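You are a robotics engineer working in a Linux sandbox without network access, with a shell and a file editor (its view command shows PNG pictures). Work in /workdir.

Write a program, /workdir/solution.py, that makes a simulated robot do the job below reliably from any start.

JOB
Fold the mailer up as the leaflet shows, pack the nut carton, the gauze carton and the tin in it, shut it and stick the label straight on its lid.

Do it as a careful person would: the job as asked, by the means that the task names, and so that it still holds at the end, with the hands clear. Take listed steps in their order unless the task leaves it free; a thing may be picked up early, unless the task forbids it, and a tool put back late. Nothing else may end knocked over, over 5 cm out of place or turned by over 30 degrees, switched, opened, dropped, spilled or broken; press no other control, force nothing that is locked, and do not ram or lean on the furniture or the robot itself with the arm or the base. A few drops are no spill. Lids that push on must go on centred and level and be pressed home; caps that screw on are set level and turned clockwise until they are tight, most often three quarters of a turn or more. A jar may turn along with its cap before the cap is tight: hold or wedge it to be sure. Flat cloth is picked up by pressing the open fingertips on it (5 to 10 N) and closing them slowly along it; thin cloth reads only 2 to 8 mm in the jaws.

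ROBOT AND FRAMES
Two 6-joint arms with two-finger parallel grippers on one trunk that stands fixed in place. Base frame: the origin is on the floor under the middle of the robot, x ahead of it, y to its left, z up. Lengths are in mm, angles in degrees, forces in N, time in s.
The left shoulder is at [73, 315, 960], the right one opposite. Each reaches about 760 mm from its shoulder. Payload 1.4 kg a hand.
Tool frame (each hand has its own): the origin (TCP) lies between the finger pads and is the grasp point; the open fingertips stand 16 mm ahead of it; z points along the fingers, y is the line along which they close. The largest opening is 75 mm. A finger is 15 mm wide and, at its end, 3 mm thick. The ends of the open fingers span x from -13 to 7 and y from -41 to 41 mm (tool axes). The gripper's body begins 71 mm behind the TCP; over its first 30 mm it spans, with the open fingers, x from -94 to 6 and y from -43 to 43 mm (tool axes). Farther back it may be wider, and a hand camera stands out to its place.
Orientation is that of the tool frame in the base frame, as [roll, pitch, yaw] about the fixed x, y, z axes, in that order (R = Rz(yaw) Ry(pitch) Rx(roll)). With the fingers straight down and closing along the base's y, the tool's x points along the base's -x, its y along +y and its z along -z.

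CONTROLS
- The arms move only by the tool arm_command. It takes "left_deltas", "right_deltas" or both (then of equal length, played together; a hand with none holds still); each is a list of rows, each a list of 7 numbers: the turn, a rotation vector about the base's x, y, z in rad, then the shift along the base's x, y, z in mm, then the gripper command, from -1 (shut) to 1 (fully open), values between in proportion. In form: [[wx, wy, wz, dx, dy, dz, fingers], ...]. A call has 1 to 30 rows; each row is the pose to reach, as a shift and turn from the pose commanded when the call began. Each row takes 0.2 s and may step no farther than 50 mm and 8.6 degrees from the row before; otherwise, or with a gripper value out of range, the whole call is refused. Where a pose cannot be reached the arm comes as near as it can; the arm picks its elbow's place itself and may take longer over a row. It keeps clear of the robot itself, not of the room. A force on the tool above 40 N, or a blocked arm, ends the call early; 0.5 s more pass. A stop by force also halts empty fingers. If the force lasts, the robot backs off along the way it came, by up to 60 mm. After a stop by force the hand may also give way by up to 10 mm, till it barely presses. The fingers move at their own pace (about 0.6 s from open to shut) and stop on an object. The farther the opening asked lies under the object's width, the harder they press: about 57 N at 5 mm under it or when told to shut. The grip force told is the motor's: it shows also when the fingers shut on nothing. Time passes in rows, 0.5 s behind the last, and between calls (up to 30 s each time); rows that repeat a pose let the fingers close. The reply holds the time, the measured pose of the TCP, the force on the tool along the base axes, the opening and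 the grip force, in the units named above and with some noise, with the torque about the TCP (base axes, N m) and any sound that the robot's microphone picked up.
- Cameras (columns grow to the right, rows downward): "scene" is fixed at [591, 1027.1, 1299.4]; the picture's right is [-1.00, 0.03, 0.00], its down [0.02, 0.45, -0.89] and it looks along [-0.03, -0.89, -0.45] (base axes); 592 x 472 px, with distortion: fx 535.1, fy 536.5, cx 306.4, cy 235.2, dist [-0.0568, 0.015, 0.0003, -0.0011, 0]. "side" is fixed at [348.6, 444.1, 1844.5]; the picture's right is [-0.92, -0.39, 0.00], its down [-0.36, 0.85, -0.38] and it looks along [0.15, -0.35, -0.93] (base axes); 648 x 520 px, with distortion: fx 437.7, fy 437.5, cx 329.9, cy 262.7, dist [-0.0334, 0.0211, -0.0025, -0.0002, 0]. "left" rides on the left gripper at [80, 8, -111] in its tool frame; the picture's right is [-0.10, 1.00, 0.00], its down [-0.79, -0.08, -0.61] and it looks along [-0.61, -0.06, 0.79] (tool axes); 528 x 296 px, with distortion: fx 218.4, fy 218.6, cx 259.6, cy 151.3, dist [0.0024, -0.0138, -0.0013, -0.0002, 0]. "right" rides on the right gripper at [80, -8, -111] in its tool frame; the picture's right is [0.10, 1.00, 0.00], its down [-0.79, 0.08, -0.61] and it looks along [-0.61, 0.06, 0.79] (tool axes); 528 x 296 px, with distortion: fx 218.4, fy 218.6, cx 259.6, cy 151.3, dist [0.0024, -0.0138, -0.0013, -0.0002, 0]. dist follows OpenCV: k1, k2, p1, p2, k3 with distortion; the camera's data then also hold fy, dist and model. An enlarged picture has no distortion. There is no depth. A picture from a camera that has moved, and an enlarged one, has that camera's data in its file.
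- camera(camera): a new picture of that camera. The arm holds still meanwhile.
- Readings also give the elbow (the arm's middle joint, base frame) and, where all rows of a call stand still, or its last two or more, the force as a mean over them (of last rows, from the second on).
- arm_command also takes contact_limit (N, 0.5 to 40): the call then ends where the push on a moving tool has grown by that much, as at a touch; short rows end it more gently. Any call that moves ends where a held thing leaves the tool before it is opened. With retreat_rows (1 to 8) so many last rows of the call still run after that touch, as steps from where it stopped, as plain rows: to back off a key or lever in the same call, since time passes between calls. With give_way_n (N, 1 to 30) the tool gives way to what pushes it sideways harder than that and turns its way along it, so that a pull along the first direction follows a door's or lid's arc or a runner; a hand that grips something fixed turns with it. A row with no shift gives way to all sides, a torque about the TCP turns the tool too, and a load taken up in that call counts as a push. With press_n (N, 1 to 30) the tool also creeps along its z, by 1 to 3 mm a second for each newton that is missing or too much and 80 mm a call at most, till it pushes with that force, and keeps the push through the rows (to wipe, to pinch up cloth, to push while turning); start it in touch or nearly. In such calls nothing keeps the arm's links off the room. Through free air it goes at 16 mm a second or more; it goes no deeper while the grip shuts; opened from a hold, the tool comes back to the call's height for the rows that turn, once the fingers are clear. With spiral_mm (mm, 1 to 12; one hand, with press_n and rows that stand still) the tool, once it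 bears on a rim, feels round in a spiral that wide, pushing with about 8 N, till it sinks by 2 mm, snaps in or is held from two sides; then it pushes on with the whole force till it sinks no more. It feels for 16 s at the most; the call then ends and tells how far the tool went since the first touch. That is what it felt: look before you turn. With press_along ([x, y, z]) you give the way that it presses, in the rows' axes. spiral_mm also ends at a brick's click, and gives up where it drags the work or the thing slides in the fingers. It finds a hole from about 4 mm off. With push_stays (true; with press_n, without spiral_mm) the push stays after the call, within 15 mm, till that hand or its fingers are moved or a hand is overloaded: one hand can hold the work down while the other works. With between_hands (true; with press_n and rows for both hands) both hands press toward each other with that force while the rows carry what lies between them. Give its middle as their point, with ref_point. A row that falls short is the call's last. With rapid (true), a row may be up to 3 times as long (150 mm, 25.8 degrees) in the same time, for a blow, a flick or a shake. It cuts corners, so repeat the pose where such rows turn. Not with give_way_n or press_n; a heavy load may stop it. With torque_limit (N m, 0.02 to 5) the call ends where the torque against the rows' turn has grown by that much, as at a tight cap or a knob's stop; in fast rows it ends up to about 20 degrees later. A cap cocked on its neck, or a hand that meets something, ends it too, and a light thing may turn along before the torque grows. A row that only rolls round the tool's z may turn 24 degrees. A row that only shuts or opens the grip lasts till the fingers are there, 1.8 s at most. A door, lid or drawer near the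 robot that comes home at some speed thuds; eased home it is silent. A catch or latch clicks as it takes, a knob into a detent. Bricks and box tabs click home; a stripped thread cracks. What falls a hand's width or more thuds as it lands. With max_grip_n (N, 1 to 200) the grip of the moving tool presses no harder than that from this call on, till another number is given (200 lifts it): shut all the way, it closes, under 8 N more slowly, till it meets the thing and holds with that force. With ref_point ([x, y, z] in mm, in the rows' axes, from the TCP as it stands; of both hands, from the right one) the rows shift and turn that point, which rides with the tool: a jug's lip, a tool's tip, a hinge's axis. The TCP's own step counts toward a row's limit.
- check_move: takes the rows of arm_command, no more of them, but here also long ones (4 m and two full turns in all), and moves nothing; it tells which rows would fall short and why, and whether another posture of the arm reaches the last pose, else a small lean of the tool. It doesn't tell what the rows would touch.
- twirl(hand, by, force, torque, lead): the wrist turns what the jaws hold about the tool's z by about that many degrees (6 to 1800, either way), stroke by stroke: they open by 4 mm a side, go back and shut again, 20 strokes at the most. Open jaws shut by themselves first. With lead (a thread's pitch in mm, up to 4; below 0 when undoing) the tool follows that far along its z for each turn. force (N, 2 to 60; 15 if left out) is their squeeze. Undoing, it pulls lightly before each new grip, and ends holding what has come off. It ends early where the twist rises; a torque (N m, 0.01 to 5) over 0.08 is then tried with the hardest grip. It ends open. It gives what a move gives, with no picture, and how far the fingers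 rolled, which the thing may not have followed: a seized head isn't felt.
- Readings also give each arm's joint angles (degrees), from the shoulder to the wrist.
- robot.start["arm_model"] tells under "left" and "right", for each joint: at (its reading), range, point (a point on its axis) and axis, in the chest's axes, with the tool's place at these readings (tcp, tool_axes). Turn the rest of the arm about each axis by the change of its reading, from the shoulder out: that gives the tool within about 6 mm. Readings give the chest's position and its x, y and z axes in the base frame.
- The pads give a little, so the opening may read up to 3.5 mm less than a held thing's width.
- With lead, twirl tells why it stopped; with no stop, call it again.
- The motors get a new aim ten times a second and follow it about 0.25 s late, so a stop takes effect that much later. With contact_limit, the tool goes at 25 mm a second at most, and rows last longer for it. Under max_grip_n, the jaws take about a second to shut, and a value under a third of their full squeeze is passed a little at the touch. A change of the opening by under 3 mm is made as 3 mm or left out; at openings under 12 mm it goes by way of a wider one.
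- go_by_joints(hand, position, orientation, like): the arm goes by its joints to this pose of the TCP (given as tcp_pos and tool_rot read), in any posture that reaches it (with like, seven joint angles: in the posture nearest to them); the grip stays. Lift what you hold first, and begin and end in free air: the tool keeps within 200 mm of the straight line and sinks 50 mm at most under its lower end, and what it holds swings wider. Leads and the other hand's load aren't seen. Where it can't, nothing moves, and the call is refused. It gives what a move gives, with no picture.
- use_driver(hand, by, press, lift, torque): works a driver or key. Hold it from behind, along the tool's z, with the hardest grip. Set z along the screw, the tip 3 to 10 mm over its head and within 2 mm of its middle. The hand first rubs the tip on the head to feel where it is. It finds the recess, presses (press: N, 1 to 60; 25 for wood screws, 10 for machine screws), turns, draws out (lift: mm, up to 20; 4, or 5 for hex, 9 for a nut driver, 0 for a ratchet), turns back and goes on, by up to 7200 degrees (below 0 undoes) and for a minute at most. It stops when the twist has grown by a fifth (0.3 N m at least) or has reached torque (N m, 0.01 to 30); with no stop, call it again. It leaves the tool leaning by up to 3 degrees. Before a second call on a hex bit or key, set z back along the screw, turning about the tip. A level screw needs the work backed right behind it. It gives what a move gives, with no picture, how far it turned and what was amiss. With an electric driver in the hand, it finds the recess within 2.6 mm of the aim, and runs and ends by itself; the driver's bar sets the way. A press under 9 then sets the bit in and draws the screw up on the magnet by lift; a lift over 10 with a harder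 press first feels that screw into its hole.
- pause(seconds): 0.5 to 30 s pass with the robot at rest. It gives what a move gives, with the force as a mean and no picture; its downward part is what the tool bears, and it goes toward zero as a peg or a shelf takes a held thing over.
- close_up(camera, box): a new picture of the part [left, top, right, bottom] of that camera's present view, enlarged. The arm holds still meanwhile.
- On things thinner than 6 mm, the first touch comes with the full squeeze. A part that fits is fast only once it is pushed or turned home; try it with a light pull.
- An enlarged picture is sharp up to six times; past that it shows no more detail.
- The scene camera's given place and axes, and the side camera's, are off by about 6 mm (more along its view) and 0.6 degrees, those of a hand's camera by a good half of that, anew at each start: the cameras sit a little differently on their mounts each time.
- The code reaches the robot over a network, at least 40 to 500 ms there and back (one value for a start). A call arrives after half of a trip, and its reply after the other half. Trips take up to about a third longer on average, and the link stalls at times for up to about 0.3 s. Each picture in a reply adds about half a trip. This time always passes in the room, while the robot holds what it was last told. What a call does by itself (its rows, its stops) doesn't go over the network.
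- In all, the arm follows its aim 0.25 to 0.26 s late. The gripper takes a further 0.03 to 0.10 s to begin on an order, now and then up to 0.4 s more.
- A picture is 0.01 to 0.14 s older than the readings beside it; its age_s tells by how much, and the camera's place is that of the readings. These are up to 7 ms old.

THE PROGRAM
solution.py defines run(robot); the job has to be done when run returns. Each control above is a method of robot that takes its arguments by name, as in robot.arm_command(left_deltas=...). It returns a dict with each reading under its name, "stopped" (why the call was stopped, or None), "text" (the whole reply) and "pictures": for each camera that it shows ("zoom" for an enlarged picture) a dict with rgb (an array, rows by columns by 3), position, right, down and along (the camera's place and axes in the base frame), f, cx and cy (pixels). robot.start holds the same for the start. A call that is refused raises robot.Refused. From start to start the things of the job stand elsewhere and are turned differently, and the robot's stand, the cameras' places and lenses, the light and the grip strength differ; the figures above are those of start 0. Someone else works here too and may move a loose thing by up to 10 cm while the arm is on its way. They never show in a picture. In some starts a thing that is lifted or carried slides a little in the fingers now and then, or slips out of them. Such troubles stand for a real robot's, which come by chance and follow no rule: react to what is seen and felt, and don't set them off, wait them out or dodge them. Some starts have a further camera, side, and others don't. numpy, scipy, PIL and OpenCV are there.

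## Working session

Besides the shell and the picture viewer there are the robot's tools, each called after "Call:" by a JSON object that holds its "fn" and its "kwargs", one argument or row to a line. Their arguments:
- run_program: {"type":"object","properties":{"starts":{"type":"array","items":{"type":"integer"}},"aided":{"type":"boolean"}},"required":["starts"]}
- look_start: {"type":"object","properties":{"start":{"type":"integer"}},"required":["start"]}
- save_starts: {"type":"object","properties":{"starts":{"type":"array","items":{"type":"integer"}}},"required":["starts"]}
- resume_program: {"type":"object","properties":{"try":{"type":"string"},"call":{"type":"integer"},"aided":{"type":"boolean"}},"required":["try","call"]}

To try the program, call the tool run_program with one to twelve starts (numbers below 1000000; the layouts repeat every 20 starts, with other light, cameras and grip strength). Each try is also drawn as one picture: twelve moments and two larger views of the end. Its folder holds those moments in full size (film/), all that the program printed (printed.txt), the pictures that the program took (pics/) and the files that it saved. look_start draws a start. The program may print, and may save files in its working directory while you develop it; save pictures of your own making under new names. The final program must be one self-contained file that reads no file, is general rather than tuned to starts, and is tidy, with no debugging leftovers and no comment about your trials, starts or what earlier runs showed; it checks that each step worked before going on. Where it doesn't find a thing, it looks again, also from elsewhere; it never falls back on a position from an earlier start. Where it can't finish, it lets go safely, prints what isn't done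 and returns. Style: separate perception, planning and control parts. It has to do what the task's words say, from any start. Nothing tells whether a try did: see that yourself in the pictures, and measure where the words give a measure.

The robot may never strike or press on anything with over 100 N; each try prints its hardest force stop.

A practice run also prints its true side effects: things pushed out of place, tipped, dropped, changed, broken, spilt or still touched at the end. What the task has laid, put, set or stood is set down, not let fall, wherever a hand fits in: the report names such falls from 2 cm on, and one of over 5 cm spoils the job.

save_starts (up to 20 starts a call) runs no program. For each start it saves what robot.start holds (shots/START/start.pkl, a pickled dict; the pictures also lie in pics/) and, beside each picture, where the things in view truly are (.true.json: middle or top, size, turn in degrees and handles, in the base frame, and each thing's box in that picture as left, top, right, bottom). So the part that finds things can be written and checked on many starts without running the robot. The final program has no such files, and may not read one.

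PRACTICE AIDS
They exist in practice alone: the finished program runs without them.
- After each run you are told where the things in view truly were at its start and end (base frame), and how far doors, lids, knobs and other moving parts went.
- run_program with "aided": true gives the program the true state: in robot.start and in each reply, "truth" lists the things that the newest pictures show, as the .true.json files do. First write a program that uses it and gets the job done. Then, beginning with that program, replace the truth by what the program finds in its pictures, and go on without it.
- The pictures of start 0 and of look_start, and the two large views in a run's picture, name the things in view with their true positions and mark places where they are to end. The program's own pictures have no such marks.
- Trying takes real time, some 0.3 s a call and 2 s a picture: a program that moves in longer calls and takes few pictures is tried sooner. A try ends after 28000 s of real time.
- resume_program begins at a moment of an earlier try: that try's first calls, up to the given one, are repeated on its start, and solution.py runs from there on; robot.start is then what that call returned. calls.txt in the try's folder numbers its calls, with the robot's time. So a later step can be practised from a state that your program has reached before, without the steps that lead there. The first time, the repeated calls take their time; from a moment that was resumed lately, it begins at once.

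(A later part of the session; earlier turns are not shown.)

```bash
cd /workdir; python3 - <<'E'
exec(open('/tmp/sub.py').read())
sub('plan',"own[:len(shape.points)])[0] - 15)","own[:len(shape.points)])[0] - (6 if link > 1 else 15))")
E
./mk.sh 055 open < /tmp/e.py; ./fk.sh
```

```text
resume 055_start1 call ['249', '646.1'] 646.1
plan 0s z[ 0.6  0.  -0.8] x[-0.8  0.  -0.6] g36 z[ 0.6  0.  -0.8] x[-0.8  0.  -0.6] g36
plan 2s z[-0.5  0.2 -0.8] x[-0.8 -0.4  0.4] g0 z[-0.3  0.7 -0.6] x[-0.4 -0.7 -0.6] g0
plan 0s z[-0.4 -0.  -0.9] x[ 0.9 -0.  -0.4] g0 z[-0.6  0.  -0.8] x[ 0.8 -0.  -0.6] g0
plan 0s z[-0.6  0.3 -0.7] x[-0.  -0.9 -0.4] g0 z[-0.   0.7 -0.7] x[-0.  -0.7 -0.7] g57
calls 52 sim 176.10000000000005 cpu 4.203648805618286
```

Call:
{"fn": "resume_program", "kwargs": {
  "try": "055_start1",
  "call": 249,
  "aided": true
}}

```text
start 1: the program ran to its end; ended at 763 s after 43 calls; force stops 0; side effects: parcel front is still touched; picture: runs/060_start1/film.png
truly, at the start (base frame, mm): mailer middle [404.0, -60.0, 741.0], turned -97.0 degrees; nut carton middle [609.0, 330.0, 758.0], turned 74.0 degrees; mailer inside top [408.0, -60.0, 743.0], turned -97.0 degrees; gauze carton middle [537.0, 351.0, 758.0], turned 74.0 degrees; tin middle [462.0, 372.0, 758.0], turned 74.0 degrees; label middle [484.0, -322.0, 815.0], turned -72.0 degrees; mailer right inner wall middle [379.0, -259.0, 741.0], turned to 0.0 degrees (shut 90.0, open 0.0); mailer right wall top middle [384.0, -222.0, 741.0], turned to 0.0 degrees (shut 90.0, open 0.0); label feeder middle [522.0, -309.0, 777.0], turned -72.0 degrees; mailer right outer wall middle [388.0, -183.0, 741.0], turned to -0.0 degrees (shut 90.0, open 0.0); mailer right front ear middle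 [303.0, -157.0, 741.0], turned to -0.0 degrees (shut 90.0, open 0.0); mailer right back ear middle [478.0, -179.0, 741.0], turned to 0.0 degrees (shut 90.0, open 0.0); order parts board middle [537.0, 351.0, 745.0], turned 74.0 degrees; mailer right lid wing middle [567.0, -184.0, 741.0], turned to 0.0 degrees (shut 90.0, open 0.0); mailer front wall middle [315.0, -49.0, 741.0], turned to 0.0 degrees (shut 90.0, open 0.0)
truly, at the end (base frame, mm): mailer middle [375.0, 113.0, 742.0], turned -90.0 degrees; nut carton middle [609.0, 330.0, 758.0], turned 74.0 degrees; mailer inside top [379.0, 113.0, 744.0], turned -90.0 degrees; gauze carton middle [537.0, 351.0, 758.0], turned 74.0 degrees; tin middle [462.0, 372.0, 758.0], turned 74.0 degrees; label middle [484.0, -322.0, 815.0], turned -72.0 degrees; mailer front wall middle [320.0, 114.0, 777.0], turned to 88.6 degrees (shut 90.0, open 0.0); mailer left front ear middle [345.0, 199.0, 776.0], turned to 89.6 degrees (shut 90.0, open 0.0); mailer left inner wall middle [375.0, 195.0, 779.0], turned to 99.3 degrees (shut 90.0, open 0.0); mailer left wall top middle [375.0, 199.0, 814.0], turned to 80.1 degrees (shut 90.0, open 0.0); mailer left outer wall middle [376.0, 202.0, 778.0], turned to 89.7 degrees (shut 90.0, open 0.0); mailer back wall middle [429.0, 113.0, 778.0], turned to 89.5 degrees (shut 90.0, open 0.0); mailer right front ear middle [343.0, 29.0, 776.0], turned to 90.0 degrees (shut 90.0, open 0.0); mailer lid middle [429.0, 113.0, 866.0], turned to 0.2 degrees (shut 90.0, open 0.0); mailer left lid wing middle [430.0, 216.0, 866.0], turned to 0.0 degrees (shut 90.0, open 0.0); mailer right back ear middle [404.0, 29.0, 777.0], turned to 92.3 degrees (shut 90.0, open 0.0)
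truly, parts that move: mailer right inner wall turns from 90 (shut) to 0 (open) degrees: 0 at the start, 0 to 0.2 on the way, 0.2 at the end; mailer right wall top turns from 90 (shut) to 0 (open) degrees: 0 at the start, -0.1 to 0 on the way, -0.1 at the end; mailer right outer wall turns from 90 (shut) to 0 (open) degrees: -0 at the start, -0 to 0.5 on the way, 0.4 at the end; mailer right front ear turns from 90 (shut) to 0 (open) degrees: -0 at the start, -0.8 to 151 on the way, 90 at the end; mailer right back ear turns from 90 (shut) to 0 (open) degrees: 0 at the start, -1.3 to 162.7 on the way, 92.3 at the end; mailer right lid wing turns from 90 (shut) to 0 (open) degrees: 0 at the start, 0 to 0.7 on the way, 0.7 at the end; mailer front wall turns from 90 (shut) to 0 (open) degrees: 0 at the start, 0 to 88.6 on the way, 88.6 at the end; mailer left front ear turns from 90 (shut) to 0 (open) degrees: 89.6 at the start, 89.6 to 89.6 on the way, 89.6 at the end
relL l[-87.5 -74. 105.4] e[-0.2 -0.3 -1.1] F[1. 3. 0.] r[54.2 61.4 143.7] e[0. 0. 0.] F[0. -0. 1.] M[-2. -4. 2.] 0 0 tL=80 feL=90 iL=99 oL=90 F=88 B=87
relR l[-88.2 -74.5 105.1] e[0.5 0.2 -0.8] F[1. 3. -1.] r[99.2 82.1 195.1] e[-0. -0.7 1.4] F[-1. -0. -3.] M[-2. -4. 1.] 0 0 beL=90
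look M[-2. -4. 1.] 0 0
   saw [399.1  -3.  -95.1] F=87 B=86 tuck=2 feL=90 beL=90 oL=90 tL=80 iL=99 wR=2
plan 0s z[ 0.5  0.1 -0.9] x[-0.9  0.  -0.5] g36 z[ 0.5  0.1 -0.9] x[-0.9  0.  -0.5] g36
grip 2.3 l[-40.7 -59.7 36.2] e[0.8 2.6 0.8] F[2. 2. -0.] M[-1. -9. 3.] 0 2
look M[-3. -13. 2.] 1 0
   saw [376.  110.9 -91.3] F=88 B=87 tuck=2 feL=90 beL=90 oL=90 tL=79 iL=98 beR=-2 wR=2
plan 1s z[-0.5  0.2 -0.8] x[-0.8 -0.4  0.4] g0 z[-0.3  0.7 -0.6] x[-0.4 -0.7 -0.6] g0
back_earR r[126.2 45.2 29.5] e[-1.4 1.3 4.1] F[1. 1. 2.] M[-2. -4. 2.] 0 0 beR=23
back_earR r[100.6 23.8 32.4] e[-0.5 0.8 2.7] F[1. 2. 2.] M[-2. -4. 2.] -1 0 beR=76
back_earR r[53.8 27.2 37.5] e[5.9 -3.6 -6.2] F[2. -1. -1.] M[-2. -4. 2.] 0 0 beR=148 B=90
back_earR r[46.9 34.1 36.5] e[7.2 -4.2 -5.3] F[3. -2. 1.] M[-2. -4. 2.] 0 0 beR=163
peak r[50.1 33. 33.7] e[4. -3.2 -2.5] F[4. -2. 1.] M[-2. -4. 2.] 0 0 beR=160
plan 0s z[-0.4 -0.  -0.9] x[ 0.9  0.  -0.4] g0 z[-0.8 -0.  -0.7] x[ 0.7  0.  -0.8] g0
front_earR r[125.3 -54.8 33.2] e[3.6 7. -0.1] F[2. -6. 2.] M[-2. -2. 2.] 0 0 feR=12 beR=92
front_earR r[101.7 -29.6 32. ] e[-3.8 9.3 1.1] F[1. 1. 2.] M[-4. 1. 2.] 2 1 feR=85
front_earR r[62.7 -30.2 27.6] e[-1.4 -3.3 2.6] F[2. -2. -0.] M[-3. -0. 2.] 1 1 feR=149
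peak r[62. -32.4 27.8] e[-0.7 -1.1 2.4] F[2. -2. 1.] M[-3. -1. 2.] 1 1 feR=151
look M[-2. -1. 2.] 1 1 feR=90
   saw [379.5 111.4 -90.5] F=88 B=89 tuck=2 feL=90 beL=90 oL=90 tL=78 iL=97 feR=91 beR=101 wR=2
   the right hand gets no farther than stage 15 of its stroke 19
   alone z [-0.3  0.7 -0.7] x [-0.1 -0.7 -0.7] [67.6 -3.2 60. ]
  why right z [-0.   0.6 -0.8] x [-0.  -0.8 -0.6] [joint,self,room,arms] [56. 23.  3. -7.] at [0 0 0 0] of 1 q [ 54.8  36.1  99.5  21.6 119.   49.3]
     gap 57 {}
  why right z [ 0.   0.7 -0.7] x [-0.  -0.7 -0.7] [joint,self,room,arms] [51. 17. 16. -8.] at [0 0 0 0] of 1 q [ 56.8  34.8 104.6  14.5 124.5  49.1]
     gap 57 {}
EXC Failed('no clear pose for the right hand') [('run', 1650), ('roll', 1474), ('plan', 1570), ('plan', 1446), ('_why', 1589), ('_why', 1584), ('choose', 824)]
```

```bash
cd /workdir; python3 - <<'E'
exec(open('/tmp/sub.py').read())
put('plan','elbow_room','''
def elbow_room(shape, frames, arms):
    """What is left over the margin to the other arm; it counts for less than room elsewhere."""
    return 0.4 * min(shape.distances(frames[6], arms).min() - 8,
                     *(part.distances(frames[link], arms)[0] - 5 for link, part in ARM_SHAPES[1:]))
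''')
sub('plan',"('front', 36, -94, 30)","('front', 38, -94, 37)")
E
cat /tmp/s.py - > /tmp/e.py <<'E'
@guarded
def run(robot):
    w,r,j=setup(robot);ck,look=tools(w,r,j)
    j.roll('right','R');look('right');r.snap();ck('box')
E
./mk.sh 060 ears < /tmp/e.py; ./fk.sh
```

```text
resume 060_start1 call ['292', '762.6'] 762.6
plan 0s z[-0.6  0.3 -0.7] x[-0.  -0.9 -0.4] g0 z[ 0.   0.7 -0.7] x[-0.  -0.7 -0.7] g57
calls 23 sim 65.39999999999999 cpu 0.8408539295196533
```

Call:
{"fn": "resume_program", "kwargs": {
  "try": "060_start1",
  "call": 292,
  "aided": true
}}

```text
start 1: the program ran to its end; ended at 827 s after 26 calls; force stops 2, the hardest at 42 N; side effects: parcel front is still touched; parcel right side is still touched; parcel right inner is still touched; picture: runs/061_start1/film.png
truly, at the start (base frame, mm): mailer middle [404.0, -60.0, 741.0], turned -97.0 degrees; nut carton middle [609.0, 330.0, 758.0], turned 74.0 degrees; mailer inside top [408.0, -60.0, 743.0], turned -97.0 degrees; gauze carton middle [537.0, 351.0, 758.0], turned 74.0 degrees; tin middle [462.0, 372.0, 758.0], turned 74.0 degrees; label middle [484.0, -322.0, 815.0], turned -72.0 degrees; mailer right inner wall middle [379.0, -259.0, 741.0], turned to 0.0 degrees (shut 90.0, open 0.0); mailer right wall top middle [384.0, -222.0, 741.0], turned to 0.0 degrees (shut 90.0, open 0.0); label feeder middle [522.0, -309.0, 777.0], turned -72.0 degrees; mailer right outer wall middle [388.0, -183.0, 741.0], turned to -0.0 degrees (shut 90.0, open 0.0); mailer right front ear middle [303.0, -157.0, 741.0], turned to -0.0 degrees (shut 90.0, open 0.0); mailer right back ear middle [478.0, -179.0, 741.0], turned to 0.0 degrees (shut 90.0, open 0.0);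 order parts board middle [537.0, 351.0, 745.0], turned 74.0 degrees; mailer right lid wing middle [567.0, -184.0, 741.0], turned to 0.0 degrees (shut 90.0, open 0.0); mailer front wall middle [315.0, -49.0, 741.0], turned to 0.0 degrees (shut 90.0, open 0.0)
truly, at the end (base frame, mm): mailer middle [401.0, 9.0, 859.0], turned -88.0 degrees; nut carton middle [609.0, 330.0, 758.0], turned 74.0 degrees; mailer inside top [405.0, 9.0, 861.0], turned -88.0 degrees; gauze carton middle [537.0, 351.0, 758.0], turned 74.0 degrees; tin middle [462.0, 372.0, 758.0], turned 74.0 degrees; label middle [484.0, -322.0, 815.0], turned -72.0 degrees; mailer right front ear middle [370.0, -69.0, 906.0], turned to 89.5 degrees (shut 90.0, open 0.0); mailer right outer wall middle [400.0, -71.0, 911.0], turned to 89.9 degrees (shut 90.0, open 0.0); mailer right inner wall middle [400.0, -64.0, 912.0], turned to 108.2 degrees (shut 90.0, open 0.0); mailer left front ear middle [365.0, 97.0, 873.0], turned to 89.5 degrees (shut 90.0, open 0.0); mailer front wall middle [343.0, 13.0, 888.0], turned to 88.7 degrees (shut 90.0, open 0.0); mailer right back ear middle [430.0, -66.0, 912.0], turned to 89.5 degrees (shut 90.0, open 0.0); mailer right wall top middle [396.0, -61.0, 946.0], turned to 71.9 degrees (shut 90.0, open 0.0); mailer left inner wall middle [395.0, 96.0, 879.0], turned to 99.3 degrees (shut 90.0, open 0.0); mailer left outer wall middle [395.0, 102.0, 876.0], turned to 89.7 degrees (shut 90.0, open 0.0); mailer left wall top middle [391.0, 106.0, 912.0], turned to 80.1 degrees (shut 90.0, open 0.0)
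truly, parts that move: mailer right inner wall turns from 90 (shut) to 0 (open) degrees: 0 at the start, 0 to 108.2 on the way, 108.2 at the end; mailer right wall top turns from 90 (shut) to 0 (open) degrees: 0 at the start, -0.1 to 98.2 on the way, 71.9 at the end; mailer right outer wall turns from 90 (shut) to 0 (open) degrees: -0 at the start, -0 to 90.3 on the way, 89.9 at the end; mailer right front ear turns from 90 (shut) to 0 (open) degrees: -0 at the start, -0.8 to 151 on the way, 89.5 at the end; mailer right back ear turns from 90 (shut) to 0 (open) degrees: 0 at the start, -1.3 to 162.7 on the way, 89.5 at the end; mailer right lid wing turns from 90 (shut) to 0 (open) degrees: 0 at the start, 0 to 0.7 on the way, 0.7 at the end; mailer front wall turns from 90 (shut) to 0 (open) degrees: 0 at the start, 0 to 88.7 on the way, 88.7 at the end; mailer left front ear turns from 90 (shut) to 0 (open) degrees: 89.6 at the start, 89.5 to 89.6 on the way, 89.5 at the end
plan 1s z[-0.6  0.3 -0.7] x[-0.  -0.9 -0.4] g0 z[-0.   0.6 -0.8] x[-0.  -0.8 -0.6] g57
lifted l[-55.9 -50.6 46.6] e[4.1 0.9 2.6] F[0. -1. 4.] M[-10. -4. 24.] -1 14 F=89 feL=90 iL=99 tL=80 oL=90 beL=90 B=90 feR=90
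under r[212. -17.2 45.6] e[-0.4 -0.1 2.2] F[3. -2. 2.] M[-9. -5. 24.] -1 14
lower r[206. -11.3 60.8] e[3.6 -6. -6.3] F[2. -1. -4.] M[-9. -3. 16.] -1 9 iR=5 tR=6 oR=11
lower r[198.6 -11.7 64.5] e[5.3 -5.8 -6.8] F[1. -0. -4.] M[-8. -3. 6.] -1 3 iR=8 tR=9 oR=22
lower r[195. -12. 60.5] e[-0.9 -5.4 -0.9] F[5. -3. 1.] M[-8. -4. 1.] -1 0 iR=12 tR=12
lower r[170.9 -13.3 88.4] e[1.1 -4.2 -3.9] F[2. 1. -2.] M[-8. -4. 2.] -1 1 oR=39
roll r[93.3 -7.2 105.7] e[3.3 1.6 1. ] F[3. -3. -0.] M[-7. -4. 2.] -1 1 iR=6 tR=6 oR=90
roll r[85.7 3. 57. ] e[3.3 0.8 -0.1] F[2. -3. 3.] M[-7. -4. 2.] -1 0 tR=59 iR=13 beR=92
roll r[66.8 -5.1 47.8] e[6.3 -5. -1.9] F[-1. -1. 4.] M[-7. -4. 2.] -1 0 tR=98 iR=26
roll r[73.4 -5.7 31.8] e[11.4 -4.6 -6.5] F[-2. -1. 3.] M[-7. -4. 2.] -1 0 iR=56 beR=90
pinch 20.1 r[75.1 -5.7 30.8] e[9.7 -4.5 -5.5] F[1. -2. 7.] M[-7. -4. 1.] -1 0 iR=73 tR=91
press 19.1 r[76.8 -7.7 29.2] e[8. -2.6 -3.9] F[1. -1. 16.] M[-7. -4. 1.] -1 0 iR=76 tR=89
pinch 18.5 r[76. -5.7 31. ] e[8.8 -4.6 -5.6] F[2. -3. 8.] M[-7. -4. 1.] -1 0 iR=81 tR=85
press 17.8 r[78.7 -9.2 27.6] e[6.1 -1. -2.3] F[3. -3. 22.] M[-7. -4. 1.] -1 0 iR=84 tR=83
pinch 16.5 r[76.5 -5.8 31.1] e[8.3 -4.5 -5.7] F[3. -3. 8.] M[-7. -4. 1.] -1 0 iR=91 tR=78
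   ! right hand out of reach, : row 9 (row 9: the arm would meet the robot's body; short by 4.0 mm and 1.0 degrees)
   ! stops so far: 1, the hardest at 42 N
   ! stopped in row 6 (right hand): the force on the tool passed its limit at 42 N (the readings are from after the stop)
   ! right hand out of reach, : row 10 (row 10: the arm would meet the robot's body; short by 8.0 mm and 1.0 degrees)
   ! stops so far: 1, the hardest at 42 N
press 9.2 r[84.2 -9.3 24.5] e[0. 0. 0.] F[-2. -1. 18.] M[-8. -3. 2.] -1 0 iR=104
   ! heard: click, click
   ! stops so far: 1, the hardest at 42 N
   ! stops so far: 1, the hardest at 42 N
   ! right hand out of reach, : row 1 (row 1: the arm would meet the robot's body; short by 11.0 mm and 1.0 degrees)
   ! stops so far: 1, the hardest at 42 N
   ! stops so far: 2, the hardest at 42 N
   ! stopped in row 13 (right hand): the force on the tool passed its limit at 40 N (the readings are from after the stop)
EXC Failed('the right hand was stopped on its way') [('run', 1645), ('look', 1640), ('travel', 1334)]
```

```bash
cd /workdir; python3 - <<'E'
exec(open('/tmp/sub.py').read())
s=open('src/ctl.py').read()
a=s.index("            if self.reply['stopped'] or 'out of reach'");b=s.index("        return True\n\n    def lost_hold")
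s=s[:a]+'''            short = {h for h in steps if h + ' hand out of reach' in self.reply['text']}
            self.adrift |= set(HANDS) if self.reply['stopped'] and not self.lost_hold() else short
            for h in HANDS:
                if self.reply['stopped'] or (h in short and not self.push[h].any()):
                    self.aimed[h] = read_pose(self.reply, h)
                    self.goal[h], self.push[h] = self.tool(h), np.zeros(3)
            if self.reply['stopped'] or short:
                return False
'''+s[b:]
open('src/ctl.py','w').write(s)
put('job','release','''
    def release(self, hand, back=70, gap=36):
        rig = self.rig
        rig.move({hand: [rig.tool(hand)]})
        if rig.grip(hand, gap) < gap - 5 and rig.grip(hand, gap) < gap - 5:
            raise Failed(f'the {hand} hand does not open')
        rig.move({hand: [rig.goal[hand] @ frame(p=-back * UP)]}, speed=10)
''')
s=open('src/job.py').read()
a=s.index("        for gap, force in (9.3, 10)");b=s.index("        self.release(hand, 100)")
s=s[:a]+'''        deep = work[-2].pose
        raised = frame(p=8 * UP) @ deep
        for gap, force in (9.3, 8), (8.3, 11), (7.5, 14):
            rig.move({hand: [Goal(deep, 28), Goal(raised, gap, 3 * UP)]}, speed=1, dwell=4, max_grip_n=200)
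            self.trace(f'pinch {rig.opening(hand)}', hand)
            any(rig.move({hand: [Goal(raised, gap, -force * UP)]}, dwell=4) for _ in range(3))
            self.trace(f'press {rig.opening(hand)}', hand)
            if rig.sounds.count('click') >= 2:
                break
            rig.move({hand: [Goal(raised, 28)]}, dwell=3)
'''+s[b:]
open('src/job.py','w').write(s)
sub('plan',"(k * 84.8, 0, 28)","(k * 84.8, 0, 21)")
sub('plan',"""                left = min(left, elbow_room(hand_shape(hand, round(goal.gap)), told, arms))""","""                left = min(left, elbow_room(hand_shape(hand, round(goal.gap)), told, arms),
                           beam_room(apply(told[6], hand_shape(hand, round(goal.gap)).points)))""")
sub('plan',"np.maximum(own[:, 0] - BEAM_FRONT, own[:, 2] - BEAM_TOP).min() - 8)","beam_room(own) - 8)")
sub('plan',"class Planner:","""def beam_room(points):
    return np.maximum(points[:, 0] - BEAM_FRONT, points[:, 2] - BEAM_TOP).min()


class Planner:""")
sub('dev',"and 'allow a turn' not in l:","and 'allow a turn' not in l and 'so far' not in l:")
E
./mk.sh 060 ears < /tmp/e.py; ./fk.sh
```

```text
resume 060_start1 call ['292', '762.6'] 762.6
   the right hand gets no farther than stage 18 of its stroke 19
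   alone z [ 0.   0.7 -0.7] x [-0.  -0.7 -0.7] [76.8 -6.8 41.6]
  why right z [-0.   0.6 -0.8] x [-0.  -0.8 -0.6] [joint,self,room,arms] [54.  8. -2.  4.] at [2 2 1 1] of 3 q [ 61.   23.8 107.4  29.5 121.3  56. ]
     gap 34 {'front': (7, -2)}
  why right z [ 0.   0.5 -0.9] x [-0.  -0.9 -0.5] [joint,self,room,arms] [48. 17. -2.  4.] at [2 0 1 0] of 3 q [ 57.4  25.8 101.1  35.9 115.2  54. ]
     gap 34 {'lid': (7, 0), 'wingR': (3, -2)}
EXC Failed('no clear pose for the right hand') [('run', 1655), ('roll', 1483), ('plan', 1581), ('plan', 1453), ('_why', 1600), ('_why', 1595), ('choose', 830)]
calls 0 sim 0 cpu 2.993212938308716
```

```bash
cd /workdir; python3 - <<'E'
exec(open('/tmp/sub.py').read())
sub('plan',"(k * 84.8, 0, 21)","(k * 84.8, 0, 24)")
sub('plan',"np.inf if left < 0 else 2 * max(0, 1 - left / 8) ** 2)","np.inf if left < -3 else 2 * max(0, 1 - left / 8) ** 2 + 2 * max(0, -left))")
E
./mk.sh 060 ears < /tmp/e.py; ./fk.sh
```

```text
resume 060_start1 call ['292', '762.6'] 762.6
plan 1s z[-0.6  0.3 -0.7] x[-0.  -0.9 -0.4] g0 z[ 0.   0.7 -0.7] x[-0.  -0.7 -0.7] g57
calls 24 sim 73.5 cpu 1.096883773803711
```

Call:
{"fn": "resume_program", "kwargs": {
  "try": "060_start1",
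  "call": 292,
  "aided": true
}}

```text
start 1: the program ran to its end; ended at 836 s after 28 calls; force stops 0; side effects: parcel front is still touched; picture: runs/062_start1/film.png
truly, at the start (base frame, mm): mailer middle [404.0, -60.0, 741.0], turned -97.0 degrees; nut carton middle [609.0, 330.0, 758.0], turned 74.0 degrees; mailer inside top [408.0, -60.0, 743.0], turned -97.0 degrees; gauze carton middle [537.0, 351.0, 758.0], turned 74.0 degrees; tin middle [462.0, 372.0, 758.0], turned 74.0 degrees; label middle [484.0, -322.0, 815.0], turned -72.0 degrees; mailer right inner wall middle [379.0, -259.0, 741.0], turned to 0.0 degrees (shut 90.0, open 0.0); mailer right wall top middle [384.0, -222.0, 741.0], turned to 0.0 degrees (shut 90.0, open 0.0); label feeder middle [522.0, -309.0, 777.0], turned -72.0 degrees; mailer right outer wall middle [388.0, -183.0, 741.0], turned to -0.0 degrees (shut 90.0, open 0.0); mailer right front ear middle [303.0, -157.0, 741.0], turned to -0.0 degrees (shut 90.0, open 0.0); mailer right back ear middle [478.0, -179.0, 741.0], turned to 0.0 degrees (shut 90.0, open 0.0); order parts board middle [537.0, 351.0, 745.0], turned 74.0 degrees; mailer right lid wing middle [567.0, -184.0, 741.0], turned to 0.0 degrees (shut 90.0, open 0.0); mailer front wall middle [315.0, -49.0, 741.0], turned to 0.0 degrees (shut 90.0, open 0.0)
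truly, at the end (base frame, mm): mailer middle [372.0, 114.0, 742.0], turned -92.0 degrees; nut carton middle [609.0, 330.0, 758.0], turned 74.0 degrees; mailer inside top [376.0, 113.0, 744.0], turned -92.0 degrees; gauze carton middle [537.0, 351.0, 758.0], turned 74.0 degrees; tin middle [462.0, 372.0, 758.0], turned 74.0 degrees; label middle [484.0, -322.0, 815.0], turned -72.0 degrees; mailer front wall middle [317.0, 116.0, 777.0], turned to 88.2 degrees (shut 90.0, open 0.0); mailer left front ear middle [344.0, 200.0, 777.0], turned to 89.5 degrees (shut 90.0, open 0.0); mailer left inner wall middle [375.0, 195.0, 779.0], turned to 99.3 degrees (shut 90.0, open 0.0); mailer left wall top middle [374.0, 199.0, 814.0], turned to 80.1 degrees (shut 90.0, open 0.0); mailer left outer wall middle [375.0, 202.0, 778.0], turned to 89.7 degrees (shut 90.0, open 0.0); mailer back wall middle [426.0, 112.0, 778.0], turned to 89.5 degrees (shut 90.0, open 0.0); mailer right front ear middle [338.0, 30.0, 777.0], turned to 89.5 degrees (shut 90.0, open 0.0); mailer right inner wall middle [369.0, 32.0, 779.0], turned to 99.8 degrees (shut 90.0, open 0.0); mailer lid middle [426.0, 112.0, 866.0], turned to 0.2 degrees (shut 90.0, open 0.0); mailer right wall top middle [368.0, 28.0, 814.0], turned to 79.5 degrees (shut 90.0, open 0.0)
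truly, parts that move: mailer right inner wall turns from 90 (shut) to 0 (open) degrees: 0 at the start, 0 to 110.2 on the way, 99.8 at the end; mailer right wall top turns from 90 (shut) to 0 (open) degrees: 0 at the start, -0.1 to 98.2 on the way, 79.5 at the end; mailer right outer wall turns from 90 (shut) to 0 (open) degrees: -0 at the start, -0 to 90.3 on the way, 89.7 at the end; mailer right front ear turns from 90 (shut) to 0 (open) degrees: -0 at the start, -0 to 90.4 on the way, 89.5 at the end; mailer right back ear turns from 90 (shut) to 0 (open) degrees: 0 at the start, 0 to 92.3 on the way, 89.5 at the end; mailer right lid wing turns from 90 (shut) to 0 (open) degrees: 0 at the start, 0 to 0.7 on the way, 0.7 at the end; mailer front wall turns from 90 (shut) to 0 (open) degrees: 0 at the start, 0 to 88.7 on the way, 88.2 at the end; mailer left inner wall turns from 90 (shut) to 0 (open) degrees: 99.3 at the start, 99.3 to 99.3 on the way, 99.3 at the end
plan 1s z[-0.6  0.3 -0.7] x[-0.  -0.9 -0.4] g0 z[-0.   0.6 -0.8] x[-0.  -0.8 -0.6] g57
lifted l[-55.5 -51.2 46.5] e[3.7 1.5 2.6] F[0. 0. 2.] M[-10. -5. 23.] -1 14 F=89 iL=99 tL=80 oL=90 B=90 feR=90 beR=92
under r[212.2 -16.6 45.6] e[-0.6 -0.7 2.2] F[2. -3. 1.] M[-9. -6. 24.] -1 14
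lower r[207. -11.7 60.4] e[2.7 -5.7 -5.9] F[1. -1. -3.] M[-8. -5. 16.] -1 9 iR=5 tR=6 oR=11
lower r[199.3 -10.8 64. ] e[4.5 -6.6 -6.3] F[1. -0. -3.] M[-7. -4. 7.] -1 3 iR=8 tR=8 oR=22
lower r[195. -11.5 61. ] e[-0.9 -6. -1.4] F[4. -3. 2.] M[-7. -5. 1.] -1 0 iR=11 tR=11 oR=25
lower r[170.9 -13.3 87.9] e[1.1 -4.2 -3.4] F[2. -1. -2.] M[-7. -5. 2.] -1 1 oR=40
roll r[93.4 -5.9 106.1] e[3.2 0.3 0.6] F[3. -3. -0.] M[-7. -5. 2.] -1 1 iR=6 tR=7 oR=90
roll r[86. 3.6 56.3] e[3. 0.2 0.6] F[2. -1. 4.] M[-7. -5. 2.] -1 0 tR=60 iR=13
roll r[67.1 -4.9 48.1] e[5.9 -5.2 -2.2] F[-2. 1. 3.] M[-7. -5. 2.] -1 0 tR=98 iR=25
roll r[73.5 -5.3 28.2] e[11.3 -5. -6.8] F[-1. -1. 2.] M[-6. -5. 2.] -1 0 iR=56 beR=90
pinch 9.9 r[81.2 -5.2 30.7] e[3.6 -5.1 -1.3] F[-0. 0. -6.] M[-7. -4. 3.] 0 2 iR=109 tR=69
press 9.9 r[81.9 -8. 28.6] e[2.9 -2.3 0.7] F[-4. 4. 4.] M[-7. -4. 3.] -1 1
pinch 8.6 r[83. -7. 31.3] e[1.8 -3.3 -2. ] F[1. 0. 0.] M[-5. -6. 3.] -1 1
press 8.6 r[84.1 -9.9 28.7] e[0.7 -0.4 0.7] F[-0. 2. 5.] M[-5. -6. 3.] -1 1
pinch 8.9 r[83.5 -5.9 30.6] e[1.3 -4.3 -1.3] F[-0. 1. -1.] M[-4. -6. 3.] -1 1 iR=106 tR=74
press 8.9 r[85.6 -10. 26.9] e[-0.8 -0.3 2.4] F[-3. 4. 10.] M[-4. -6. 2.] -1 1
look M[-3. -8. 2.] -2 1 iR=100 tR=80
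   saw [375.5 110.9 -91.6] F=89 B=89 tuck=2 feL=90 beL=90 oL=90 tL=79 iL=98 feR=90 beR=101 oR=91 tR=80 iR=100 wR=3
```

```bash
cd /workdir; tail -22 runs/062_start1/calls.txt | cut -c1-200; cat runs/055_start1/printed.txt | cut -c1-170
```

```text
299 781.3 s arm_command
300 786.4 s arm_command
301 790.2 s arm_command
302 793.6 s arm_command
303 795.9 s arm_command
304 799.4 s arm_command
305 802.0 s arm_command
306 804.3 s arm_command
307 809.3 s arm_command
308 812.4 s arm_command
309 814.8 s arm_command
310 819.9 s arm_command
311 823.1 s arm_command
312 826.0 s arm_command
313 827.1 s arm_command
314 828.3 s arm_command
315 831.4 s arm_command
316 833.8 s arm_command
317 834.0 s camera
318 834.2 s close_up
319 834.6 s close_up
320 835.9 s pause
g 34.6 0.2 l[-79.2 -7.1 21.5] e[-5.6 -3.4 -1.5] F[1. -0. 3.] M[-1. -5. 1.] 0 0 oL=89 iL=67 feL=89 tL=93 beL=89 lid=3 F=84 B=85
g 20.8 9.6 l[-79.3 -8. 22.2] e[-5.5 -2.5 -0.2] F[3. 3. 0.] M[-1. -6. 2.] 0 0 iL=82 oL=89 feL=89 tL=85 beL=89 lid=3 F=84 B=85
   ! stopped in row 3 (left hand): the held thing left the tool; the commanded pose is now the measured one
g 15.5 9.1 l[-83.7 -8.5 22.8] e[0. 0. 0.] F[1. 1. -4.] M[-1. -6. 2.] 0 0 iL=98 oL=89 feL=89 tL=74 beL=89 lid=3 F=84 B=85
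g 12.9 6.7 l[-83.7 -9. 24.3] e[-1.1 -1.4 -0.3] F[-0. -0. -3.] M[-2. -7. 3.] 0 0 iL=105 oL=90 feL=90 tL=70 beL=90 lid=3 F=84 B=85
   ! stopped in row 3 (left hand): the held thing left the tool; the commanded pose is now the measured one
g 9.9 8.9 l[-85.2 -9.4 24.5] e[0. 0. 0.] F[2. 3. -3.] M[-2. -6. 2.] 0 0 iL=110 oL=90 feL=90 tL=69 beL=90 lid=2 F=84 B=85
   ! stopped in row 4 (left hand): the held thing left the tool; the commanded pose is now the measured one
g 9.2 5.8 l[-84.3 -7.7 23.6] e[0. 0. 0.] F[-1. -2. 7.] M[-2. -5. 1.] 0 0 iL=101 oL=90 feL=90 tL=79 beL=90 lid=2 F=84 B=85
   ! heard: click, click
g 9.2 6.0 l[-84.6 -6. 18.4] e[-0.2 -4.4 -8.4] F[-1. -3. 9.] M[-1. -5. 1.] 0 0 oL=90 iL=100 feL=90 tL=80 beL=90 F=88 B=86
g 40.3 0.1 l[-84.5 -12.8 19.3] e[-0.3 2.4 0.7] F[2. 2. -2.] M[-1. -5. 2.] 0 0 feL=90 oL=90 iL=99 tL=80 beL=90 F=88 B=87
```

```bash
cd /workdir; cat /tmp/s.py - > /tmp/e.py <<'E'
@guarded
def run(robot):
    w,r,j=setup(robot);ck,look=tools(w,r,j);h='right';G=w.ground
    def path(R):
        p=apply(G,(83,0,74));part=foremost(R,-UP)
        return [Goal(placed(R,p+u*UP,part),0) for u in (30,5)]+[Goal(placed(R,p,part),0,-f*UP) for f in (4,8,12,16,20,25)]
    work=j.plan(h,(fan(facing(-UP,G[:3,1]),range(-30,31,10),range(-30,31,10),(0,45,90),(1,1,.02)),path))
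    j.travel(h,work[0]);r.move({h:work[1:2]},speed=8);r.settle(h)
    for g in work[2:]: r.move({h:[g]},speed=3,dwell=3);r.say('press',[h])
    r.move({h:work[1::-1]});look('right');r.snap();ck('box')
E
./mk.sh 062 box < /tmp/e.py; ./fk.sh
```

```text
resume 062_start1 call ['320', '835.9'] 835.9
plan 0s z[-0.5  0.2 -0.9] x[ 0.9  0.1 -0.5] g0 z[-0.5  0.2 -0.9] x[ 0.9  0.1 -0.5] g0
calls 14 sim 27.299999999999994 cpu 0.4122002124786377
```

Call:
{"fn": "resume_program", "kwargs": {
  "try": "062_start1",
  "call": 320,
  "aided": true
}}

```text
start 1: the program ran to its end; ended at 861 s after 15 calls; force stops 0; side effects: parcel front is still touched; picture: runs/063_start1/film.png
truly, at the start (base frame, mm): mailer middle [404.0, -60.0, 741.0], turned -97.0 degrees; nut carton middle [609.0, 330.0, 758.0], turned 74.0 degrees; mailer inside top [408.0, -60.0, 743.0], turned -97.0 degrees; gauze carton middle [537.0, 351.0, 758.0], turned 74.0 degrees; tin middle [462.0, 372.0, 758.0], turned 74.0 degrees; label middle [484.0, -322.0, 815.0], turned -72.0 degrees; mailer right inner wall middle [379.0, -259.0, 741.0], turned to 0.0 degrees (shut 90.0, open 0.0); mailer right wall top middle [384.0, -222.0, 741.0], turned to 0.0 degrees (shut 90.0, open 0.0); label feeder middle [522.0, -309.0, 777.0], turned -72.0 degrees; mailer right outer wall middle [388.0, -183.0, 741.0], turned to -0.0 degrees (shut 90.0, open 0.0); mailer right front ear middle [303.0, -157.0, 741.0], turned to -0.0 degrees (shut 90.0, open 0.0); mailer right back ear middle [478.0, -179.0, 741.0], turned to 0.0 degrees (shut 90.0, open 0.0); order parts board middle [537.0, 351.0, 745.0], turned 74.0 degrees; mailer right lid wing middle [567.0, -184.0, 741.0],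 turned to 0.0 degrees (shut 90.0, open 0.0); mailer front wall middle [315.0, -49.0, 741.0], turned to 0.0 degrees (shut 90.0, open 0.0)
truly, at the end (base frame, mm): mailer middle [372.0, 114.0, 743.0], turned -92.0 degrees; nut carton middle [609.0, 330.0, 758.0], turned 74.0 degrees; mailer inside top [376.0, 113.0, 744.0], turned -92.0 degrees; gauze carton middle [537.0, 351.0, 758.0], turned 74.0 degrees; tin middle [462.0, 372.0, 758.0], turned 74.0 degrees; label middle [484.0, -322.0, 815.0], turned -72.0 degrees; mailer front wall middle [317.0, 115.0, 777.0], turned to 88.8 degrees (shut 90.0, open 0.0); mailer left front ear middle [344.0, 200.0, 777.0], turned to 89.5 degrees (shut 90.0, open 0.0); mailer left inner wall middle [374.0, 195.0, 780.0], turned to 99.3 degrees (shut 90.0, open 0.0); mailer left wall top middle [374.0, 199.0, 814.0], turned to 80.1 degrees (shut 90.0, open 0.0); mailer left outer wall middle [374.0, 202.0, 778.0], turned to 89.7 degrees (shut 90.0, open 0.0); mailer back wall middle [426.0, 112.0, 779.0], turned to 89.5 degrees (shut 90.0, open 0.0); mailer right front ear middle [338.0, 30.0, 777.0], turned to 89.5 degrees (shut 90.0, open 0.0); mailer right inner wall middle [369.0, 32.0, 780.0], turned to 99.1 degrees (shut 90.0, open 0.0); mailer lid middle [424.0, 112.0, 867.0], turned to 0.2 degrees (shut 90.0, open 0.0); mailer right wall top middle [368.0, 28.0, 814.0], turned to 80.2 degrees (shut 90.0, open 0.0)
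truly, parts that move: mailer right inner wall turns from 90 (shut) to 0 (open) degrees: 0 at the start, 0 to 110.2 on the way, 99.1 at the end; mailer right wall top turns from 90 (shut) to 0 (open) degrees: 0 at the start, -0.1 to 98.2 on the way, 80.2 at the end; mailer right outer wall turns from 90 (shut) to 0 (open) degrees: -0 at the start, -0 to 90.3 on the way, 89.7 at the end; mailer right front ear turns from 90 (shut) to 0 (open) degrees: -0 at the start, -0 to 90.4 on the way, 89.5 at the end; mailer right back ear turns from 90 (shut) to 0 (open) degrees: 0 at the start, 0 to 92.3 on the way, 89.5 at the end; mailer right lid wing turns from 90 (shut) to 0 (open) degrees: 0 at the start, 0 to 0.7 on the way, 0.7 at the end; mailer front wall turns from 90 (shut) to 0 (open) degrees: 0 at the start, 0 to 88.8 on the way, 88.8 at the end; mailer left inner wall turns from 90 (shut) to 0 (open) degrees: 99.3 at the start, 99.3 to 99.3 on the way, 99.3 at the end
plan 0s z[-0.5  0.2 -0.9] x[ 0.9  0.1 -0.5] g0 z[-0.5  0.2 -0.9] x[ 0.9  0.1 -0.5] g0
press r[86.2 -0.6 73.5] e[-3.2 0.6 0.5] F[1. -0. 7.] M[-3. -4. 1.] -0 0 tR=80 F=88 iR=100 oR=90 feR=90 beR=90 iL=99 tL=80 oL=90
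   ! heard: click, click
press r[86. -1.5 72.4] e[-3. 1.5 1.6] F[1. -1. 11.] M[-3. -4. 1.] -0 0
press r[88.2 -1.5 71. ] e[-5.2 1.5 3. ] F[-1. 2. 10.] M[-3. -4. 1.] -0 0
press r[90. -3.4 69.9] e[-7. 3.4 4.1] F[2. -1. 9.] M[-3. -4. 1.] -0 0
press r[90.6 -3.7 69.1] e[-7.6 3.7 4.9] F[1. -0. 13.] M[-3. -4. 1.] -0 0
press r[91.6 -4. 68.1] e[-8.6 4. 5.9] F[1. -0. 19.] M[-3. -4. 1.] -0 0
look M[-3. -4. 3.] -0 1 B=90
   saw [375.2 114.6 -91.4] F=88 B=89 feL=90 beL=90 oL=90 tL=79 iL=98 feR=90 beR=101 oR=91 tR=80 iR=99 wR=4
```

```bash
cd /workdir
python3 - <<'E'
exec(open('/tmp/o.py').read())
T=pickle.load(open('truths.pkl','rb'));P=Planner(World())
print({k:v for k,v in T[1].items() if k in('nut carton','tin','mailer inside','label')})
def ok(p,yaw,leans):
    best=-99
    for f in (0,180):
        for l in leans:
            R=rot(UP,yaw+f)@aim(rot((1,0,0),l)@-UP,(0,-1,0));q=joints_for('left',placed(R,p))
            if q is not None: best=max(best,P.joint_room('left',q))
    return round(best)
for s in range(20):
    o=''
    for n,offs in (('nut carton',(90,)),('gauze carton',(0,90)),('tin',())):
        t=T[s][n];p=vec(*t['centre'][:2],754);o+=f" {n[:3]} {p[:2].round()} "+' '.join(f"{ok(p,t['yaw']+d,(28,))}/{ok(p,t['yaw']+d,(15,22,35,42))}" for d in offs)
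    print(s,round(t['yaw']),[round(wrap(T[s][n]['yaw']-t['yaw'])) for n in ('nut carton','gauze carton')],o)
E
```

```text
{'nut carton': {'name': 'nut carton', 'centre': [609.0, 330.0, 758.0], 'size': [72.0, 42.0, 17.0], 'yaw': 74.0, 'tilt': 0, 'foot_top_z': [750.0, 767.0]}, 'mailer inside': {'name': 'mailer inside', 'top': [408.0, -60.0, 743.0], 'size': [132.0, 81.0], 'yaw': -97.0}, 'tin': {'name': 'tin', 'centre': [462.0, 372.0, 758.0], 'size': [48.0, 48.0, 17.0], 'yaw': 74.0, 'tilt': 0, 'foot_top_z': [750.0, 767.0], 'box': [151, 157, 167, 173]}, 'label': {'name': 'label', 'centre': [484.0, -322.0, 815.0], 'size': [60.0, 85.0, 0.0], 'yaw': -72.0, 'tilt': 0, 'foot_top_z': [814.0, 816.0]}}
0 -121 [0, 0]  nut [437. 471.] 58/65 gau [502. 432.] 62/57 65/59 tin [569. 392.] 
1 74 [0, 0]  nut [609. 330.] 5/17 gau [537. 351.] 68/67 44/42 tin [462. 372.] 
2 98 [0, 0]  nut [454. 446.] 32/37 gau [380. 435.] 37/52 33/40 tin [302. 424.] 
3 -97 [0, 0]  nut [427. 252.] 18/25 gau [501. 243.] 63/68 19/25 tin [578. 233.] 
4 -118 [0, 0]  nut [513. 344.] 57/54 gau [579. 309.] 52/63 37/46 tin [648. 272.] 
5 71 [0, 0]  nut [509. 353.] 48/48 gau [438. 377.] 50/62 52/55 tin [364. 402.] 
6 80 [0, 0]  nut [453. 257.] 22/28 gau [379. 271.] 30/45 21/29 tin [302. 285.] 
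7 -89 [0, 0]  nut [422. 364.] 27/34 gau [497. 365.] 62/68 27/32 tin [575. 366.] 
8 39 [0, 0]  nut [529. 402.] 67/68 gau [481. 460.] 39/41 66/66 tin [432. 520.] 
9 78 [0, 0]  nut [589. 273.] 11/11 gau [516. 288.] 67/66 30/35 tin [440. 304.] 
10 101 [0, 0]  nut [471. 382.] 18/25 gau [398. 367.] 36/51 17/25 tin [321. 352.] 
11 43 [0, 0]  nut [540. 217.] 54/55 gau [489. 272.] 65/61 63/60 tin [436. 329.] 
12 42 [0, 0]  nut [611. 220.] 23/43 gau [561. 276.] 53/58 54/59 tin [509. 334.] 
13 112 [0, 0]  nut [506. 436.] 24/30 gau [436. 408.] 48/63 24/31 tin [364. 379.] 
14 -70 [0, 0]  nut [370. 340.] 30/37 gau [441. 366.] 47/63 29/35 tin [514. 394.] 
15 -70 [0, 0]  nut [396. 379.] 24/31 gau [467. 404.] 56/64 24/30 tin [540. 431.] 
16 -18 [0, 0]  nut [409. 307.] 38/53 gau [432. 378.] 51/55 48/62 tin [456. 452.] 
17 -170 [0, 0]  nut [573. 408.] 54/69 gau [586. 334.] 9/9 53/70 tin [599. 257.] 
18 -87 [0, 0]  nut [482. 367.] 25/31 gau [557. 371.] 63/71 24/25 tin [635. 375.] 
19 88 [0, 0]  nut [451. 369.] 31/37 gau [376. 371.] 31/46 33/40 tin [298. 374.] 
```

```bash
cd /workdir; python3 - <<'E'
exec(open('/tmp/sub.py').read())
sub('model',"def _block(",'''BOARD, ITEM_HEIGHT = 10.0, 17.0
ITEMS = {'gauze carton': (52, 44), 'tin': (48, 48), 'nut carton': (42, 72)}


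def _block(''')
put('plan','earing','''
def turning(world, name, angle):
    """The shut fingertips take an ear or a wing round its upright crease and ease it back."""
    k, m, G, now = ACROSS[name[-1]], -1 if name.startswith('front') else 1, world.ground[:3, :3], world.folds[name]
    x, y, most = (129, 186, 1.5) if name.startswith('wing') else (121, 90, 1.0)

    def stage(a, force, end, R):
        F = world.panels(**{name: a})[name]
        pose = behind(F, name, (x * k, y * m), (0, -m), 0, R)
        if pose is None or -apply(inverse(F) @ pose, foremost(R, F[:3, 2]))[2] > 8:
            return []
        goal = Goal(pose, 0, force * F[:3, 2], {name: a}, (name,))
        return ([goal] + leaving(goal, F, (0, -m), 30, 14))[::end] if end else [goal]
    stages = [partial(stage, a, min(most, (a - now) / 25), -1 if a == now else 0)
              for a in np.linspace(now, angle, int((angle - now) / 15) + 2)]
    stages += [partial(stage, a, 0, int(a == 90)) for a in (130, 110, 90)]
    return fan(facing(G @ (-.4 * k, .2 + .2 * m, -1), G[:, 1]), range(-27, 28, 9), range(-27, 28, 9), range(-84, 85, 12), (.3, .3, .05)), stages
''')
put('plan','packing','''
def packing(world, name, pose, spot):
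    """The fingers take an item, which stands in this pose, by its sides and set it on the mailer's floor."""
    width, home = ITEMS[name][0], world.ground @ frame(p=(*spot, CARD))

    def path(lean, ahead, turn):
        R = aim(rot((1, 0, 0), lean) @ -UP, (0, -1, 0))
        grip = placed(R, vec(0, ahead, 3.5), foremost(R, -UP))
        take, put = pose @ frame(rot(UP, turn)) @ grip, home @ grip
        return [Goal(frame(p=up * UP) @ P, width + more) for P, up, more in
                ((take, 60, 22), (take, 20, 22), (take, 0, 22), (take, 85, 0), (put, 90, 0), (put, 24, 0), (put, 0, 5))]
    turns = range(0, 360, 20) if name == 'tin' else (0, 180)
    return [((ahead / 5) ** 2, lean, 3 + ahead, turn)
            for lean, ahead, turn in product(range(16, 39, 2), range(-9, 10, 3), turns)], path


def nudging(world, x, start, end):
    """The spread fingertips push what lies ahead of them along the mailer's floor."""
    def path(lean):
        R = aim(rot((1, 0, 0), lean) @ -UP, (0, -1, 0))
        return [Goal(world.ground @ placed(R, vec(x, y - 3, CARD + z), foremost(R, -UP)), 28)
                for y, z in ((start, 30), (start - 10, 26), (start - 10, 4), (end, 4), (end - 6, 4), (end - 6, 90))]
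    return [(0, lean) for lean in range(16, 39, 2)], path


def pressing(world, hand, x, y, z, gap, force, lean, states=({},)):
    """The fingertips, lined up across the mailer and leaning to the hand's side, bear on a spot from above."""
    G = world.ground
    p = apply(G, (x, y, z))

    def path(R):
        part = foremost(R, -UP, gap)
        goals = [Goal(placed(R, p + up * UP, part), gap) for up in (30, 5)]
        return goals + [Goal(placed(R, p, part), gap, -force * UP, folds) for folds in states]
    down = G[:3, :3] @ (SIDE[hand] * np.tan(np.radians(lean)), 0, -1)
    return fan(facing(down, G[:3, 0]), range(-10, 11, 5), range(-30, 31, 10), weights=(9, 1, 0)), path


TUCKING = [(0, 0), (20, 0), (40, 0), (62, 0), (84, 0), (62, 0), (44, 0), (44, 25), (44, 50), (44, 75), (44, 95), (46, 112),
           (53, 112), (61, 111)]


def tucking(world, hand):
    """The fingers take the tuck flap by its side, crease the lid, fold the flap and put its end into the mailer."""
    k, F = -SIDE[hand], world.panels()['tuck']
    states = [dict(lid=lid, tuck=tuck, wingL=90, wingR=90) for lid, tuck in TUCKING]

    def path(lean):
        R = aim(F[:3, :2] @ (-k, np.tan(np.radians(lean))), F[:3, 1])
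        pose, touch = placed(R, apply(F, (k * 56, 268, CARD / 2))), tuple(carried_by('lid'))
        goals = [Goal(pose @ frame(p=-back * UP), 36, touch=touch) for back in (45, 0)]
        return goals + [Goal(P, 0, folds=folds, touch=touch)
                        for P, folds in zip(carrying(world, pose, 'tuck', [{}] + states)[1:], states)]
    return [(((lean - 17) / 5) ** 2, lean) for lean in range(8, 27, 3)], path
''')
sub('plan',"self.world, self.things = world, {}","self.world, self.things, self.laden = world, {}, set()")
sub('plan',"        own = np.vstack([apply(frames[6], shape.points)] + [apply(frames[k]","""        if tips and hand in self.laden:
            tip = apply(frames[6], TIP)
            left = min(left, np.linalg.norm(room - tip, axis=1).min(initial=tip[2] - TABLE) - 50)
        own = np.vstack([apply(frames[6], shape.points)] + [apply(frames[k]""")
put('job','ear','''
    def turn(self, hand, name, angle):
        self.crease(hand, self.plan(hand, turning(self.world, name, angle)), name)
''')
put('job','pack','''
    def pack(self, hand, name, pose, spot):
        rig, work = self.rig, self.plan(hand, packing(self.world, name, pose, spot))
        self.travel(hand, work[0])
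        rig.move({hand: work[1:2]}, speed=12)
        rig.settle(hand)
        rig.move({hand: work[2:3]}, speed=5)
        self.trace(f'grip {rig.grip(hand, 0, ITEM_GRIP)}', hand)
        self.planner.laden.add(hand)
        rig.move({hand: [work[3].pose]}, speed=12)
        self.travel(hand, Goal(work[4].pose, 0))
        rig.move({hand: [work[5].pose]}, speed=8)
        rig.settle(hand)
        rig.move({hand: [Goal(work[6].pose, 0, -UP)]}, speed=4)
        self.trace(f'set {rig.opening(hand)}', hand)
        rig.grip(hand, work[6].gap)
        self.planner.laden.remove(hand)
        rig.move({hand: [work[5].pose, work[4].pose]}, speed=8)
''')
sub('job',"class Job:","ITEM_GRIP = 8.0\n\n\nclass Job:")
sub('job',"max(goal.gap, rig.gap[hand]), self","max(goal.gap, rig.opening(hand)), self")
E
cat /tmp/s.py - > /tmp/e.py <<'E'
@guarded
def run(robot):
    w,r,j=setup(robot);ck,look=tools(w,r,j);h='left'
    def items(): print('   ',[(n[:3],apply(inverse(w.ground),r.truth[n]['centre']).round().tolist(),round(wrap(r.truth[n]['yaw']-w.x[5],180))) for n in ITEMS if n in r.truth])
    j.release(h);look('left')
    for n,p,spot in (('gauze carton',(537,351,74),(27,12)),('tin',(462,372,0),(27,-19)),('nut carton',(609,330,164),(-31,3))):
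        j.pack(h,n,flat_frame(*p,TABLE+BOARD),spot);items()
        if n[0]=='g': r.move({h:j.plan(h,nudging(w,27,-10,7))},speed=6);items()
        r.say('packed',[]);r.snap('side',w=120)
    look('left');ck('packed')
    j.grasp(h,'front',[dict(front=88)]);j.turn('right','wingR',146);look('right');j.release(h);look('left')
    j.grasp('right','front',[dict(front=88)]);j.turn(h,'wingL',146);look('left');j.release('right');look('right');ck('wings')
E
./mk.sh 063 box < /tmp/e.py; ./fk.sh
```

```text
resume 063_start1 call ['335', '861.1'] 861.1
  why left z [-0.   0.6 -0.8] x [ 0.  -0.8 -0.6] [joint,self,room,arms] [43. 17. -5. 12.] at [6 0 6 4] of 7 q [ 39.4  28.8 128.9  -7.5 111.2  32.3]
     gap 57 {'lid': (3, -3), 'front_earR': (8, 0), 'outerR': (2, 2), 'topR': (8, 1), 'innerR': (8, -5), 'wingR': (3, -3)}
  why left z [ 0.   0.6 -0.8] x [ 0.  -0.8 -0.6] [joint,self,room,arms] [44. 17. -5. 13.] at [6 0 6 4] of 7 q [ 39.1  28.8 127.7  -4.5 110.   32.6]
     gap 57 {'lid': (7, -2), 'front_earR': (8, 0), 'topR': (2, 1), 'innerR': (8, -5), 'wingR': (3, -2)}
EXC Failed('no clear pose for the left hand') [('run', 1742), ('pack', 1579), ('plan', 1665), ('plan', 1519), ('_why', 1679), ('choose', 837)]
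calls 4 sim 8.399999999999999 cpu 1.5906782150268555
```

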